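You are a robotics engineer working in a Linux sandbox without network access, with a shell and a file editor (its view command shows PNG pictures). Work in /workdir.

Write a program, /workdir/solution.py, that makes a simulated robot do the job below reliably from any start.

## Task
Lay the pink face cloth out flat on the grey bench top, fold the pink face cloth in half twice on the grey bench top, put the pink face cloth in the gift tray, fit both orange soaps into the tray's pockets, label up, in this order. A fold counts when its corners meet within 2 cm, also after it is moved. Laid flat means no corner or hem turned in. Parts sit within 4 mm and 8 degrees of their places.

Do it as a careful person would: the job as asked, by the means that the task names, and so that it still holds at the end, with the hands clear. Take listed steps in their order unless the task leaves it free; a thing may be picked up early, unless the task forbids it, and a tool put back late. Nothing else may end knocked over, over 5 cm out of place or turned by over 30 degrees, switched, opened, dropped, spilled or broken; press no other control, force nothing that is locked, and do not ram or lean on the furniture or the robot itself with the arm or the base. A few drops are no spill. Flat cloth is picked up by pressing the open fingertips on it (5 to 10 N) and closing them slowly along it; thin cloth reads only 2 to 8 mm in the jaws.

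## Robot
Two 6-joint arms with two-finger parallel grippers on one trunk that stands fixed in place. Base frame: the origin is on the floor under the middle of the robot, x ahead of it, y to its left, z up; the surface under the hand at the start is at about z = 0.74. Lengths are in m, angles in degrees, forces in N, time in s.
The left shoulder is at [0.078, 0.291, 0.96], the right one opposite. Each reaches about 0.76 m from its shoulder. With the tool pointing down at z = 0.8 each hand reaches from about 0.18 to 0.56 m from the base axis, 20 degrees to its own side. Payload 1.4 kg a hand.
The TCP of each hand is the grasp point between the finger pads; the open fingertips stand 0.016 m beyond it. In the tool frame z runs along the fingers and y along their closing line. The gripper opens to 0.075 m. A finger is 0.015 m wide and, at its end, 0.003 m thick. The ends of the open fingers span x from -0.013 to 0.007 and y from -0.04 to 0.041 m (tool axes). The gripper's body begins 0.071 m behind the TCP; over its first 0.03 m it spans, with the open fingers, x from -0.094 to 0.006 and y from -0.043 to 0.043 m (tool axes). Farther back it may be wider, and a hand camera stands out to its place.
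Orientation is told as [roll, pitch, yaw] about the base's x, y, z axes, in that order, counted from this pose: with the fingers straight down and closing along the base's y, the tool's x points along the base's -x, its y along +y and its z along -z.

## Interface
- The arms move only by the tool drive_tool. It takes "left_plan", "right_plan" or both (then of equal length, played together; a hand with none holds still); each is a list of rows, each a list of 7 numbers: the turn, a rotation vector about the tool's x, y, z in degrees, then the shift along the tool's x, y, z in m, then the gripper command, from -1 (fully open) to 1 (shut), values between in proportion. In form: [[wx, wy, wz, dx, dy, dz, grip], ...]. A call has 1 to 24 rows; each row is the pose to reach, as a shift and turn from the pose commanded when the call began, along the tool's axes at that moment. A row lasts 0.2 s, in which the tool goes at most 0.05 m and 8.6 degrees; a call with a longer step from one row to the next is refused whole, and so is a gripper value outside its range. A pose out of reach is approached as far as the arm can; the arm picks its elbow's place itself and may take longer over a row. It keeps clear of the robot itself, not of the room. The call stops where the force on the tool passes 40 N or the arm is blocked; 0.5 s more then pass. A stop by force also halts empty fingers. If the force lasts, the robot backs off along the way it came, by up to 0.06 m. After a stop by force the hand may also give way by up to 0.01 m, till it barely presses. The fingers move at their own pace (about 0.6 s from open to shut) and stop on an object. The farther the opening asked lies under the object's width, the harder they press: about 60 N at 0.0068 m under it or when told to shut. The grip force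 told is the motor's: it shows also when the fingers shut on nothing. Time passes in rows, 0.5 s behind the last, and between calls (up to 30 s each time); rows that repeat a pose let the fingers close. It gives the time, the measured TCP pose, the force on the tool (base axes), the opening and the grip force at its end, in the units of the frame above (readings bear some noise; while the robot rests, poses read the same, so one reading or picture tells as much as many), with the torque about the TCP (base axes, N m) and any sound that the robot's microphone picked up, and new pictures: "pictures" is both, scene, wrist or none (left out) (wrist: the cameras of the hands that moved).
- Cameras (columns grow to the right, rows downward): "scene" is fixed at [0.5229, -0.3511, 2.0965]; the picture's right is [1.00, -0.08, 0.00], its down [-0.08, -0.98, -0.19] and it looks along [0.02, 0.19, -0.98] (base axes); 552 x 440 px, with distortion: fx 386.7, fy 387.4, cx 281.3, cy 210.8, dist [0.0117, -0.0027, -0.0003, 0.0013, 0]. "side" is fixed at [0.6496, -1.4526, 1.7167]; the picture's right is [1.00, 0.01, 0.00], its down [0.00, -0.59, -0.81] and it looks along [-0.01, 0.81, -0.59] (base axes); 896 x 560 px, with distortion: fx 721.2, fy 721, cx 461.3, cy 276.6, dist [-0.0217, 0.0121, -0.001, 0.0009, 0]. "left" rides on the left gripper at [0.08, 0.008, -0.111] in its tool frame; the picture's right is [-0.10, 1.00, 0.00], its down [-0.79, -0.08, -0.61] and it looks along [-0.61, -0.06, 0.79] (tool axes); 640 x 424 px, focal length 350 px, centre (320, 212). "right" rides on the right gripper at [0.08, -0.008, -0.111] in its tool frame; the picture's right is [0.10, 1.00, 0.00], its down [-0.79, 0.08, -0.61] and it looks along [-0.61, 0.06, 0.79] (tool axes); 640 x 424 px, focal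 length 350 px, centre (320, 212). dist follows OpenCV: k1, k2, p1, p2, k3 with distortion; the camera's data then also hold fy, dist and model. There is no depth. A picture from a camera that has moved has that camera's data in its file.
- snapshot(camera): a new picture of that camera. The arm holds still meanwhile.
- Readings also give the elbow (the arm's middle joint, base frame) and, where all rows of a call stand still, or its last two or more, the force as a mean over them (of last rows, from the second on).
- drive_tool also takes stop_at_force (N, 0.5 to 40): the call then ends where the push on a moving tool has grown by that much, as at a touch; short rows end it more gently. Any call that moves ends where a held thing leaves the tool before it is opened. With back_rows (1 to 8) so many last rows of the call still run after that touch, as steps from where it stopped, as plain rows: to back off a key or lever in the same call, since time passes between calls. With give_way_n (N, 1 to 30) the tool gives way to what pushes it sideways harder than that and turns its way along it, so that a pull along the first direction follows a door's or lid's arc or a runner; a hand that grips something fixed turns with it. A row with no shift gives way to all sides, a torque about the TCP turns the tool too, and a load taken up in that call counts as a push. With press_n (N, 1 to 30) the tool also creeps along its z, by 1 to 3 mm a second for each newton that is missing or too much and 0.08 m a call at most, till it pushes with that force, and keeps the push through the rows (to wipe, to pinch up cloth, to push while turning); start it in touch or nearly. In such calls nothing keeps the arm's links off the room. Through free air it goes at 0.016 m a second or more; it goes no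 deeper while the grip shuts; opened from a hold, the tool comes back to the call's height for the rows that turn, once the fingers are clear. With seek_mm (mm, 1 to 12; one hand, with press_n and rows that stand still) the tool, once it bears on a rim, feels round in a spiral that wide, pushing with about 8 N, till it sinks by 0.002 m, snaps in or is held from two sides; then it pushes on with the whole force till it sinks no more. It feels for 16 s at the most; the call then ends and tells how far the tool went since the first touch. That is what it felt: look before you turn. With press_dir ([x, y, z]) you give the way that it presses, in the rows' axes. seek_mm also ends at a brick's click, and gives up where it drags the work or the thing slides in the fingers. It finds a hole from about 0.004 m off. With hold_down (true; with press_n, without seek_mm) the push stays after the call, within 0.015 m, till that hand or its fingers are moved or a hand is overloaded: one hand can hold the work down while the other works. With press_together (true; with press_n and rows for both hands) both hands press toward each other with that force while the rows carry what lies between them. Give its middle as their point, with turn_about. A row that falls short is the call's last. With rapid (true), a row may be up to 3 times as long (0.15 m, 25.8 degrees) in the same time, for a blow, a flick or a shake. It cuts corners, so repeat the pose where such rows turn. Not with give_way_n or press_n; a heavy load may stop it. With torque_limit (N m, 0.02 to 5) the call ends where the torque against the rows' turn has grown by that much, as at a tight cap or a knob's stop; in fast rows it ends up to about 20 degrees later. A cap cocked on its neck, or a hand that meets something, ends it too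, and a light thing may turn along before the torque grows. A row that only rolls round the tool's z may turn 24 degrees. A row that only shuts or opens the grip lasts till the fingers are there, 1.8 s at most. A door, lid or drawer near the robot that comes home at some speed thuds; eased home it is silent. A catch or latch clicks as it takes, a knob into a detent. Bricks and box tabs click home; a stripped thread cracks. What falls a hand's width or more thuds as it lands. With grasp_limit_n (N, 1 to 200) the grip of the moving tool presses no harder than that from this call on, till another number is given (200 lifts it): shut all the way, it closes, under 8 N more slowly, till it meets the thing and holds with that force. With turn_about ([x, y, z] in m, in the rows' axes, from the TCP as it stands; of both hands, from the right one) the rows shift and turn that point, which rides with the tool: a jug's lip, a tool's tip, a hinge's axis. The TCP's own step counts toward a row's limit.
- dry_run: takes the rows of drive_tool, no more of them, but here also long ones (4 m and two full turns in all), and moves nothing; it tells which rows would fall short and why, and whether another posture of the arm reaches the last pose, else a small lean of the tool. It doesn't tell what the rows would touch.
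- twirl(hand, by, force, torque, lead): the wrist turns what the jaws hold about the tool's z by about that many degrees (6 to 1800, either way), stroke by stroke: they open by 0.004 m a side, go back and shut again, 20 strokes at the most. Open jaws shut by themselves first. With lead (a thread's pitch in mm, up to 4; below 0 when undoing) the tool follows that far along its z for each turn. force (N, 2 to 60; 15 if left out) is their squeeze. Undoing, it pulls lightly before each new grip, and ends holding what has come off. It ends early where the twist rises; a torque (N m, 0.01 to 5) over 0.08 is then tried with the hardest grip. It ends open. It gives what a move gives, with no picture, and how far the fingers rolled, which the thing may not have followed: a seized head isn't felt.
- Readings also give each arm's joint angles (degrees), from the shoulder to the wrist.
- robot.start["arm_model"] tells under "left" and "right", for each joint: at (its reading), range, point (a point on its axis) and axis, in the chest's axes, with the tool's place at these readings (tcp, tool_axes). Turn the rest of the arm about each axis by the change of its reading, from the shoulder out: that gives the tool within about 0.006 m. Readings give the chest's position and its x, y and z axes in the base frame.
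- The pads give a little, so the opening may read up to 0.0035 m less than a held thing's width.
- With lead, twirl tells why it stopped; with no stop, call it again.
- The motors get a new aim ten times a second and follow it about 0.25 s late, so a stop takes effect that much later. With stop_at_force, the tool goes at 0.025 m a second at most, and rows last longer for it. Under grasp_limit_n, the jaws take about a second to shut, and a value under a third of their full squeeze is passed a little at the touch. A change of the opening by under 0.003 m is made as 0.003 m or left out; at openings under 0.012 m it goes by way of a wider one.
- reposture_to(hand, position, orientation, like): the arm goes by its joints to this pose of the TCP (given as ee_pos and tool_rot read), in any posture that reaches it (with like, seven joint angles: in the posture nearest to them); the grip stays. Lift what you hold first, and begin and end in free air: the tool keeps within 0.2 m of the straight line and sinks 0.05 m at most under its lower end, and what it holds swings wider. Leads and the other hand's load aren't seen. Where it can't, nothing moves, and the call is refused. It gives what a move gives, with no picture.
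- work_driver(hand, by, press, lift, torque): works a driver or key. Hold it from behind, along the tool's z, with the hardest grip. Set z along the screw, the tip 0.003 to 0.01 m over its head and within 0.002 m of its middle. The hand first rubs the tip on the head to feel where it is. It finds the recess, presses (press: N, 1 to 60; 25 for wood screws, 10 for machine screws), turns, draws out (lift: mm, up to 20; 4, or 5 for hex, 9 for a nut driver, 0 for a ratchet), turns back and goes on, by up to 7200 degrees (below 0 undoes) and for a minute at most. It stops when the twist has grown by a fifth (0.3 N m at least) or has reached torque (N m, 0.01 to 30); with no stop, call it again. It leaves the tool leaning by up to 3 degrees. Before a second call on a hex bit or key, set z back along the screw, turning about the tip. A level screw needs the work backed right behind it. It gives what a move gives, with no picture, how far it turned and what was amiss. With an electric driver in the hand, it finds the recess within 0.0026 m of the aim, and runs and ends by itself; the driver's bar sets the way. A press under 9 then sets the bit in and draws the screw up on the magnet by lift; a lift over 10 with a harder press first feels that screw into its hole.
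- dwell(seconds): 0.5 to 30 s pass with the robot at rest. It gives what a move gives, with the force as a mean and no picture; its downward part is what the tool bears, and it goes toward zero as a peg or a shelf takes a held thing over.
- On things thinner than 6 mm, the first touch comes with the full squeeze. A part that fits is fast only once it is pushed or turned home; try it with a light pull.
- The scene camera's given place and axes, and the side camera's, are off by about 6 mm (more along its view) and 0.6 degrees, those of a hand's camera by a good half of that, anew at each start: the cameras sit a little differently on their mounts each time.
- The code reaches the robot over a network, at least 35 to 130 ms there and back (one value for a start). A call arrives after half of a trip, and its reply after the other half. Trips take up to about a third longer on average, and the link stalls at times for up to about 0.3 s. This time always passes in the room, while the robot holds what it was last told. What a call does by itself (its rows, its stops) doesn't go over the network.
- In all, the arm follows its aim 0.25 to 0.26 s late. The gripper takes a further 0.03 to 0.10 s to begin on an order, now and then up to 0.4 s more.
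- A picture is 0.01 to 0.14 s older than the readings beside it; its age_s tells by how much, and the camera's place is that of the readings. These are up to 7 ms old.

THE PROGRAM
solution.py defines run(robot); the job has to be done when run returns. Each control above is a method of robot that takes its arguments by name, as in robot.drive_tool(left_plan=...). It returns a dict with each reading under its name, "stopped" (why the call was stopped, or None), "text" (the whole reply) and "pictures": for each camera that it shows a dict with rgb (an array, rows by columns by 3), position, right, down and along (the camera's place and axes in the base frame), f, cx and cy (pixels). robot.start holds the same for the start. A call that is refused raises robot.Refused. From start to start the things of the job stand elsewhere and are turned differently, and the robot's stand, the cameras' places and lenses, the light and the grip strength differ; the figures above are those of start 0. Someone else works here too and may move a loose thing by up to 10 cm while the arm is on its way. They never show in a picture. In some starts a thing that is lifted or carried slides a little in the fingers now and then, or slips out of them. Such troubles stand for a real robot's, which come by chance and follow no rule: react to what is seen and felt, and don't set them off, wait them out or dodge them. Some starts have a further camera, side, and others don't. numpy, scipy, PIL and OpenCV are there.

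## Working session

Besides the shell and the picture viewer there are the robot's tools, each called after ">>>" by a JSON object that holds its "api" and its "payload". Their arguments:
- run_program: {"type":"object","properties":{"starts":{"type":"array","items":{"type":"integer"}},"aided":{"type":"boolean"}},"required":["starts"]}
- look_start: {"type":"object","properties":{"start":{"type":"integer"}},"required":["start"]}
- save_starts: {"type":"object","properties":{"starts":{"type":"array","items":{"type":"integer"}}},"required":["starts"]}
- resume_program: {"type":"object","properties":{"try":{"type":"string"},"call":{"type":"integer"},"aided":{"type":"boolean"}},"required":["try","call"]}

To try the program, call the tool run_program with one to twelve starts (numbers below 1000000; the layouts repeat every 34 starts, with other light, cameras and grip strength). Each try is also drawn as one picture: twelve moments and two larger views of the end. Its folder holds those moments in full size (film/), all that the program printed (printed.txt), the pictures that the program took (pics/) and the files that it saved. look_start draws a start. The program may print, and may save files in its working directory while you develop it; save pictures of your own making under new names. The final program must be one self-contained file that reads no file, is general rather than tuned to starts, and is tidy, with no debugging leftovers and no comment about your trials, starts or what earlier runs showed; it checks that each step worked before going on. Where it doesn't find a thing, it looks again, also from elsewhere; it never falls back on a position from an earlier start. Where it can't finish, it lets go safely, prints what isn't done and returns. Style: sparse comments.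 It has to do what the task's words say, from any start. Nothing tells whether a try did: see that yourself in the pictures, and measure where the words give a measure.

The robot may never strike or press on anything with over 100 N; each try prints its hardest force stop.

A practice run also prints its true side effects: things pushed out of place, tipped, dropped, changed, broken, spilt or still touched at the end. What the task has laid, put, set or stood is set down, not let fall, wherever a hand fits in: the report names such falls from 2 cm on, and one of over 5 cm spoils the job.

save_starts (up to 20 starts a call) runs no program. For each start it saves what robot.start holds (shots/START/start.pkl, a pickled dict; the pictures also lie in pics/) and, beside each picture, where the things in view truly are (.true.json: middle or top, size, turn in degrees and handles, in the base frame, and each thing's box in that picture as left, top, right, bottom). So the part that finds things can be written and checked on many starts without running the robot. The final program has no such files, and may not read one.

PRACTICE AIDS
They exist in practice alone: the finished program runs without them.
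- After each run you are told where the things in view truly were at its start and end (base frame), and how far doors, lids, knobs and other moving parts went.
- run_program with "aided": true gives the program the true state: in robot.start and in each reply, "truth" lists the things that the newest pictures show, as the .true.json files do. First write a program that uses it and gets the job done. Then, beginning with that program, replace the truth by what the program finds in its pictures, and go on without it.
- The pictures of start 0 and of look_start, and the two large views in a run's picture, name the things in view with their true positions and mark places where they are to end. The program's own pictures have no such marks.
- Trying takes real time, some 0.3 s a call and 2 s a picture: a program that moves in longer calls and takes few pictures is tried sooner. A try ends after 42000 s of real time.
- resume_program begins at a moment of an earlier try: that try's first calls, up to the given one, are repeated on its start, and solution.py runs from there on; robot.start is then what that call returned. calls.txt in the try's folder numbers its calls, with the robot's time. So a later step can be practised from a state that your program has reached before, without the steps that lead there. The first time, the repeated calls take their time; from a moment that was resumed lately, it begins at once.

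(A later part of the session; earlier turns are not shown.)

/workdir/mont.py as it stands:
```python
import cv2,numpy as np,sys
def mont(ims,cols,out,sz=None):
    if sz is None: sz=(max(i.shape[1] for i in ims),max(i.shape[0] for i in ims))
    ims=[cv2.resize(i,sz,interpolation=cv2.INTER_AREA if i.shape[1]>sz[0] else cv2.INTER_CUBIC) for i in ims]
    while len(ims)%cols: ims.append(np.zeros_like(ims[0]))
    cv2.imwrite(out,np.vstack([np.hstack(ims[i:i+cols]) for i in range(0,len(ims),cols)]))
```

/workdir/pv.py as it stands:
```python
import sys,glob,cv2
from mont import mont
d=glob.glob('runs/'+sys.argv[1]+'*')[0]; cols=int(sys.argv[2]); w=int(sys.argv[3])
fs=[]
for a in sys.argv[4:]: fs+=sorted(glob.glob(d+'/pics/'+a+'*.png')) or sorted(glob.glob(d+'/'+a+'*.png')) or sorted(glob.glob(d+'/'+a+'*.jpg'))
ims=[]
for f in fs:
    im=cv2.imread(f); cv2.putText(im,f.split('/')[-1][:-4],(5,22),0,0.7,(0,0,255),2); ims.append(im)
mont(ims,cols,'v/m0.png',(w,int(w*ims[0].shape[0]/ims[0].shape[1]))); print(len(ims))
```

View /workdir/v/m0.png

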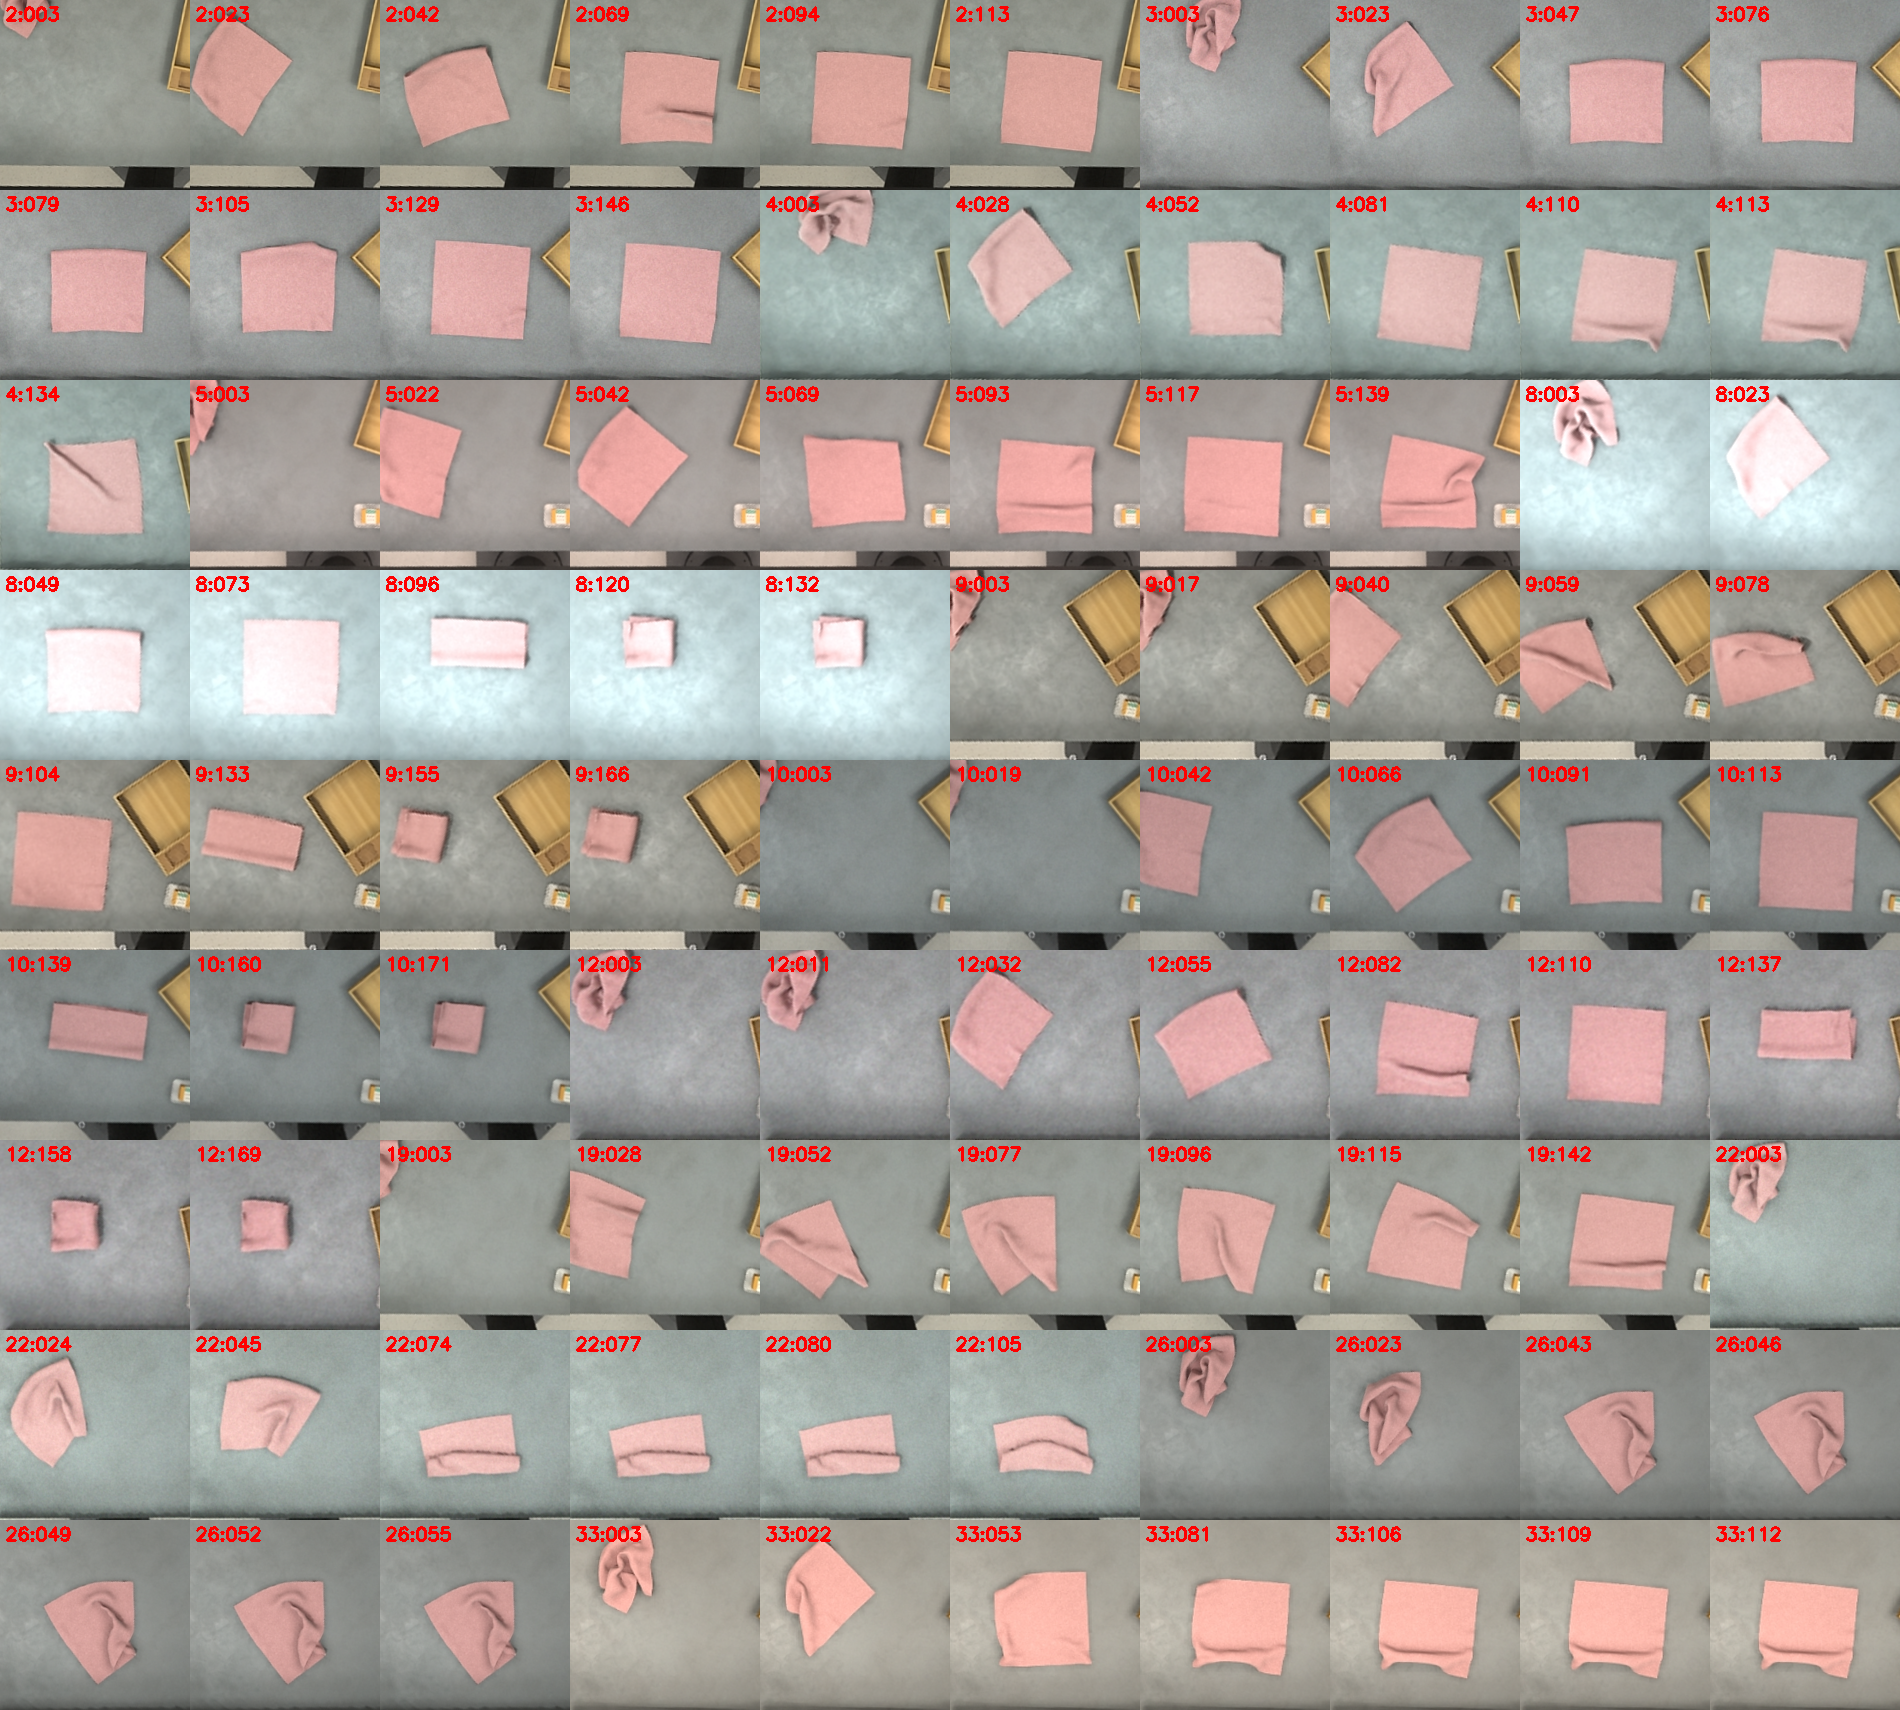

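```bash
cd /workdir && grep -h -A2 "pinch[DE] " runs/010_start*/log.txt | grep "pinch[DE] \|fix\|regrip" | awk '{print $1,$3,$(NF-1),$NF}' | awk '{split($4,a,"="); if ($1 ~ /fix|regrip/ || a[2]<30) print}' | head -20; echo; grep -h "fix\|regrip" runs/010_start*/log.txt | awk '{print $1,$(NF-1),$NF}' | tr '\n' ';'; echo; for n in 12 9 10 8; do echo == $n; awk '/LOOK/{buf=""} {buf=buf"\n"$0} /LOOK.*area=0.5[0-2]/{print prev} {if ($0 !~ /LOOK/) prev=buf}' runs/010_start$n/log.txt | cut -c1-175 | grep -v touch; done
```

```text
pinchD r w=0.0083 ff=6.1
fix50 r w=0.0083 ff=6.2
fix200 r w=0.0083 ff=6.1
pinchE r w=0.0078 ff=11.2
fix200 r w=0.0078 ff=11.3
fix50 r w=0.0078 ff=11.8
pinchE l w=0.0082 ff=11.6
fix200 l w=0.0082 ff=12.1
fix50 l w=0.0082 ff=12.6
pinchE l w=0.0063 ff=25.7
pinchE r w=0.0055 ff=13.0
fix200 r w=0.0055 ff=13.6
fix50 r w=0.0055 ff=12.8
pinchE l w=0.0063 ff=6.7
pinchE r w=0.0063 ff=8.7
fix200 l w=0.0063 ff=6.7
fix200 r w=0.0063 ff=7.9
pinchD l w=0.0089 ff=9.5
fix50 l w=0.0057 ff=53.3
pinchE l w=0.0083 ff=13.5

fix50 w=0.0053 ff=9.1;fix200 w=0.0053 ff=8.9;regrip w=0.0037 ff=51.1;fix200 w=0.006 ff=8.3;fix50 w=0.006 ff=8.5;regrip w=0.0043 ff=44.4;fix50 w=0.0083 ff=6.2;fix200 w=0.0083 ff=6.1;regrip w=0.0022 ff=51.0;fix50 w=0.0065 ff=6.4;fix200 w=0.0065 ff=5.5;regrip w=0.0078 ff=6.6;fix50 w=0.0061 ff=7.4;fix200 w=0.0061 ff=7.6;regrip w=0.0041 ff=52.7;fix200 w=0.0066 ff=7.8;fix200 w=0.0061 ff=7.2;fix50 w=0.0065 ff=6.8;fix50 w=0.0061 ff=7.5;regrip w=0.0041 ff=53.4;regrip w=0.0043 ff=52.6;fix200 w=0.0078 ff=11.3;fix50 w=0.0078 ff=11.8;regrip w=0.0031 ff=51.6;fix50 w=0.0054 ff=9.3;fix200 w=0.0054 ff=9.5;regrip w=0.0036 ff=54.1;fix50 w=0.0065 ff=6.8;fix200 w=0.0063 ff=6.7;regrip w=0.0042 ff=54.6;fix200 w=0.0058 ff=6.6;fix50 w=0.0058 ff=6.0;regrip w=0.0048 ff=8.3;fix50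 w=0.0061 ff=8.6;fix50 w=0.0063 ff=8.5;fix200 w=0.0061 ff=8.2;fix200 w=0.0063 ff=8.7;regrip w=0.0039 ff=38.1;regrip w=0.004 ff=54.6;fix50 w=0.0058 ff=11.5;fix200 w=0.0058 ff=11.4;regrip w=0.0045 ff=45.6;fix50 w=0.0051 ff=11.7;fix50 w=0.0062 ff=9.1;fix200 w=0.0051 ff=11.5;fix200 w=0.0062 ff=9.3;regrip w=0.004 ff=40.3;regrip w=0.0042 ff=49.9;fix200 w=0.0082 ff=12.1;fix50 w=0.0082 ff=12.6;regrip w=0.001 ff=50.1;fix50 w=0.0034 ff=58.2;fix50 w=0.0067 ff=47.7;fix50 w=0.0065 ff=6.3;fix200 w=0.0065 ff=6.6;regrip w=0.0057 ff=11.8;fix50 w=0.0061 ff=7.8;fix200 w=0.0061 ff=7.6;regrip w=0.0038 ff=42.8;fix200 w=0.0063 ff=10.2;fix50 w=0.0063 ff=9.8;regrip w=0.0044 ff=51.8;fix200 w=0.0055 ff=13.6;fix50 w=0.0055 ff=12.8;regrip w=0.0042 ff=52.3;fix50 w=0.0068 ff=8.0;fix50 w=0.0065 ff=6.9;fix200 w=0.0068 ff=8.4;fix200 w=0.0065 ff=7.5;regrip w=0.0044 ff=43.8;regrip w=0.0044 ff=49.9;fix50 w=0.0065 ff=5.8;fix200 w=0.0065 ff=5.7;regrip w=0.0042 ff=52.1;fix200 w=0.0057 ff=6.0;fix50 w=0.0057 ff=5.6;regrip w=0.0037 ff=44.8;fix200 w=0.0063 ff=6.7;fix200 w=0.0063 ff=7.9;fix50 w=0.0063 ff=6.2;fix50 w=0.0063 ff=8.2;regrip w=0.0057 ff=6.9;regrip w=0.004 ff=53.6;fix50 w=0.0065 ff=5.8;fix200 w=0.0065 ff=5.7;regrip w=0.0043 ff=53.0;fix50 w=0.0055 ff=13.0;fix200 w=0.0055 ff=12.2;regrip w=0.0043 ff=51.9;fix200 w=0.005 ff=12.9;fix50 w=0.005 ff=13.0;regrip w=0.0045 ff=17.3;fix50 w=0.0034 ff=56.1;fix50 w=0.004 ff=55.7;fix50 w=0.0042 ff=56.0;fix50 w=0.0057 ff=53.3;fix50 w=0.0067 ff=5.4;fix200 w=0.0067 ff=5.3;regrip w=0.0032 ff=52.0;fix200 w=0.0083 ff=13.6;fix50 w=0.0083 ff=13.0;regrip w=0.0013 ff=51.9;
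== 12

LOOK t=136/975 area=1.02 angles=[94, 99, 86, 98] open=1.0 top=0.749 oc=[[0.534, 0.276, 0.744], [0.269, 0.29, 0.749], [0.256, 0.026, 0.745], [0.519, 0.01, 0.744]]
  sight left [-1.  4.] [ 2. 15.]
  sight right [-4. -4.] [-6. 26.]
  sight left [1. 2.] [ 1. 19.]
  sight right [ 1. -1.] [-10.  22.]
  pinchE  t=150 l p=[0.277 0.283 0.756] e=[-9.9 -0.1  1.4] rot=[  5. -20. -92.] F=[-7.  0. 14.] w=0.0017 ff=41.0
  pinchE  t=150 r p=[0.261 0.049 0.759] e=[-2.3  3.5  3.6] rot=[-6.  4. 77.] F=[-6. -7.  7.] w=0.0078 ff=11.2
  fix200  t=152 r p=[0.261 0.049 0.759] e=[-2.2  3.5  3.6] rot=[-6.  4. 77.] F=[-6. -7.  7.] w=0.0078 ff=11.3
  fix50   t=153 r p=[0.261 0.049 0.759] e=[-2.1  3.5  3.6] rot=[-6.  4. 77.] F=[-5. -7.  7.] w=0.0078 ff=11.8
  regrip  t=155 r p=[0.265 0.048 0.759] e=[2.2 2.6 3.6] rot=[-8.  4. 77.] F=[-4. -4.  6.] w=0.0031 ff=51.6
  carry   t=159 l p=[0.49  0.266 0.805] e=[ 1.9 -7.   4.4] rot=[  1.  -0. -91.] F=[-10.   0.   0.] w=0.0015 ff=39.6
  carry   t=159 r p=[0.465 0.033 0.806] e=[ 4.9 -1.8  5.7] rot=[-7. -8. 78.] F=[-12.  -9.  -0.] w=0.0031 ff=51.5
  sight left [-14.  -2.] [ 2. 21.]
  sight right [-11.   3.] [-9. 21.]
  carry   t=161 l p=[0.511 0.266 0.772] e=[-1.  -3.8  5.2] rot=[  1.  -0. -91.] F=[-10.   0.   3.] w=0.0015 ff=41.1
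  carry   t=161 r p=[0.49  0.037 0.775] e=[4.6 0.4 8.9] rot=[-10. -11.  78.] F=[-9. -6.  1.] w=0.0031 ff=52.4
  placed  t=163 l p=[0.514 0.267 0.77 ] e=[ 2.6 -3.   2.7] rot=[  1.  -0. -91.] F=[-10.   1.   2.] w=0.0015 ff=40.8
  placed  t=163 r p=[0.488 0.036 0.766] e=[ 2.3 -0.3 -0.4] rot=[ -9. -11.  78.] F=[9. 9. 4.] w=0.0031 ff=51.4
== 9

LOOK t=126/910 area=1.00 angles=[99, 97, 96, 101] open=0.99 top=0.749 oc=[[0.537, 0.358, 0.744], [0.275, 0.378, 0.744], [0.258, 0.118, 0.747], [0.512, 0.093, 0.744]]
  sight left [ 5. -2.] [-4.  2.]
  sight right [ 0. -3.] [-6. -2.]
  sight left [-4.  2.] [ 1. -0.]
  sight right [ 3. -1.] [-6. -5.]
  pinchE  t=141 l p=[0.286 0.364 0.76 ] e=[-6.5  2.2  3.8] rot=[  5.   0. -95.] F=[-7. -1. 19.] w=0.0083 ff=13.5
  pinchE  t=141 r p=[0.266 0.126 0.759] e=[-9.3  4.2  3.1] rot=[ -6. -12.  85.] F=[-6. -7. 10.] w=0.0026 ff=41.7
  fix200  t=143 l p=[0.286 0.364 0.76 ] e=[-6.5  2.2  3.9] rot=[  5.   0. -95.] F=[-6. -1. 18.] w=0.0083 ff=13.6
  fix50   t=144 l p=[0.286 0.364 0.76 ] e=[-6.5  2.2  3.9] rot=[  5.   0. -95.] F=[-7. -1. 18.] w=0.0083 ff=13.0
  regrip  t=146 l p=[0.289 0.364 0.76 ] e=[-3.5  2.6  3.8] rot=[  6.   1. -94.] F=[-5. -1. 17.] w=0.0013 ff=51.9
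  carry   t=150 l p=[0.496 0.349 0.803] e=[ 3.5 -3.3  2.9] rot=[  1.   0. -95.] F=[-10.  -0.   1.] w=0.001 ff=51.5
  carry   t=150 r p=[0.466 0.105 0.798] e=[-1.4  0.1 -0.6] rot=[-14. -17.  86.] F=[-11. -12.   1.] w=0.0026 ff=41.8
  sight left [10. -8.] [-3.  2.]
  sight right [-9. -5.] [-3. -6.]
  carry   t=152 l p=[0.54  0.338 0.77 ] e=[-0.4 -4.2  2.7] rot=[  0.  -0. -95.] F=[-12.   0.   1.] w=0.001 ff=52.0
  carry   t=152 r p=[0.493 0.096 0.767] e=[-1.8 -1.1  1.1] rot=[-16. -18.  86.] F=[-12. -11.   2.] w=0.0026 ff=40.9
  placed  t=154 l p=[0.541 0.34  0.769] e=[ 0.2 -2.7  1.8] rot=[  0.  -0. -95.] F=[-9. -1.  2.] w=0.001 ff=51.5
  placed  t=154 r p=[0.493 0.097 0.766] e=[-1.2 -0.9  0.3] rot=[-16. -18.  86.] F=[-12. -11.   2.] w=0.0026 ff=41.7
== 10

LOOK t=145/1060 area=1.02 angles=[95, 95, 89, 94] open=1.0 top=0.753 oc=[[0.536, 0.255, 0.743], [0.271, 0.264, 0.751], [0.26, 0.002, 0.746], [0.519, -0.013, 0.743]]
  sight left [ 0. -3.] [ -4. -10.]
  sight right [-5.  1.] [-3. -1.]
  sight left [1. 0.] [ -4. -13.]
  sight right [1. 0.] [-8.  0.]
  pinchD  t=159 l p=[0.281 0.244 0.757] e=[-8.4  2.3  1.1] rot=[  5.   1. -93.] F=[-8. -1. 17.] w=0.0025 ff=46.7
  pinchD  t=159 r p=[0.265 0.02  0.759] e=[-6.7  2.2  3.6] rot=[ -6. -16.  88.] F=[-6. -4. 11.] w=0.0083 ff=6.1
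  fix50   t=160 r p=[0.265 0.02  0.759] e=[-6.6  2.2  3.6] rot=[ -6. -16.  88.] F=[-6. -4. 11.] w=0.0083 ff=6.2
  fix200  t=162 r p=[0.266 0.02  0.759] e=[-6.5  2.2  3.6] rot=[ -6. -16.  88.] F=[-6. -4. 11.] w=0.0083 ff=6.1
  regrip  t=164 r p=[0.272 0.025 0.762] e=[-0.2  7.6  6.9] rot=[ -7. -17.  88.] F=[-5. -3. 11.] w=0.0022 ff=51.0
  carry   t=168 l p=[0.491 0.236 0.8  ] e=[-0.4 -2.5  0. ] rot=[  0.  -0. -93.] F=[-10.   1.   1.] w=0.0025 ff=46.3
  carry   t=168 r p=[0.471 0.015 0.803] e=[0.9 0.8 3.2] rot=[-6. -6. 85.] F=[-12.  -9.   1.] w=0.0022 ff=50.6
  sight left [-9.  7.] [ -3. -13.]
  sight right [-6. -1.] [-7.  0.]
  carry   t=169 l p=[0.522 0.24  0.768] e=[ 1.1 -5.5  1. ] rot=[  0.  -0. -93.] F=[-11.   2.   2.] w=0.0025 ff=46.3
  carry   t=169 r p=[0.499 0.013 0.771] e=[-1.9  2.   4. ] rot=[-9. -8. 86.] F=[-12.  -8.   1.] w=0.0022 ff=51.6
  placed  t=171 l p=[0.523 0.243 0.768] e=[ 2.4 -1.9  0.6] rot=[  0.  -0. -93.] F=[-7.  0.  2.] w=0.0025 ff=46.1
  placed  t=171 r p=[0.505 0.015 0.77 ] e=[3.4 3.5 3.6] rot=[-10.  -8.  86.] F=[-4. -1.  2.] w=0.0022 ff=50.8
== 8

LOOK t=92/613 area=1.03 angles=[97, 96, 86, 96] open=1.0 top=0.75 oc=[[0.57, 0.25, 0.743], [0.306, 0.252, 0.746], [0.301, -0.005, 0.746], [0.562, -0.019, 0.743]]
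  sight left [2. 0.] [25. -4.]
  sight right [-2.  7.] [27.  5.]
  sight left [-1.  2.] [27. -4.]
  sight right [-1.  0.] [24. 12.]
  pinchE  t=105 l p=[0.323 0.241 0.756] e=[-8.7  0.7  0.1] rot=[  5.   0. -91.] F=[-6. -1. 12.] w=0.0036 ff=48.8
  pinchE  t=105 r p=[0.321 0.015 0.763] e=[-6.3 -0.4  7.4] rot=[ -6. -15.  89.] F=[-7. -4. 13.] w=0.0036 ff=56.9
  carry   t=109 l p=[0.524 0.244 0.8  ] e=[-0.2 -0.1  0.2] rot=[  0.   0. -91.] F=[-12.   2.   0.] w=0.0036 ff=48.9
  carry   t=109 r p=[0.512 0.014 0.799] e=[-1.7 -1.1 -0.4] rot=[-12. -10.  88.] F=[-10.  -7.   1.] w=0.0034 ff=56.8
  sight left [-14.   1.] [26. -2.]
  sight right [ 0. -5.] [24. 12.]
  carry   t=111 l p=[0.546 0.246 0.769] e=[-0.4  0.4  1.8] rot=[  0.  -0. -91.] F=[-13.   1.   2.] w=0.0036 ff=49.1
  carry   t=111 r p=[0.547 0.01  0.772] e=[-1.   0.7  5.8] rot=[-16. -12.  89.] F=[-14.  -9.   2.] w=0.0034 ff=57.6
  placed  t=113 l p=[0.546 0.246 0.769] e=[-0.7  0.5  1.9] rot=[  0.  -0. -91.] F=[-12.   1.   1.] w=0.0036 ff=48.8
  placed  t=113 r p=[0.55  0.011 0.77 ] e=[1.2 1.9 4.5] rot=[-17. -12.  89.] F=[-8. -5.  4.] w=0.0034 ff=56.2
```

```bash
cd /workdir && python3 pv.py 010_start8 4 480 08 09 | tail -1; ls runs/010_start8/pics | tr '\n' ' ' | sed 's/[0-9]*_[a-z]*.json//g' | cut -c1-900
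```

```text
8
 000_left.png  000_right.png  000_scene.png  000_side.png  003_scene.png  005_left.png  010_left.png  023_scene.png  027_left.png  027_right.png  033_left.png  033_right.png  040_side.png  049_scene.png  053_left.png  053_right.png  057_left.png  057_right.png  064_side.png  073_scene.png  075_left.png  075_right.png  080_left.png  080_right.png  085_left.png  085_right.png  090_left.png  090_right.png  096_scene.png  099_left.png  103_left.png  109_left.png  113_left.png  120_scene.png  123_right.png  127_right.png  132_scene.png 
```

```bash
cd /workdir && python3 pv.py 010_start8 4 480 080 085 090 103 109 113 127_r 123_r
```

```text
11
```

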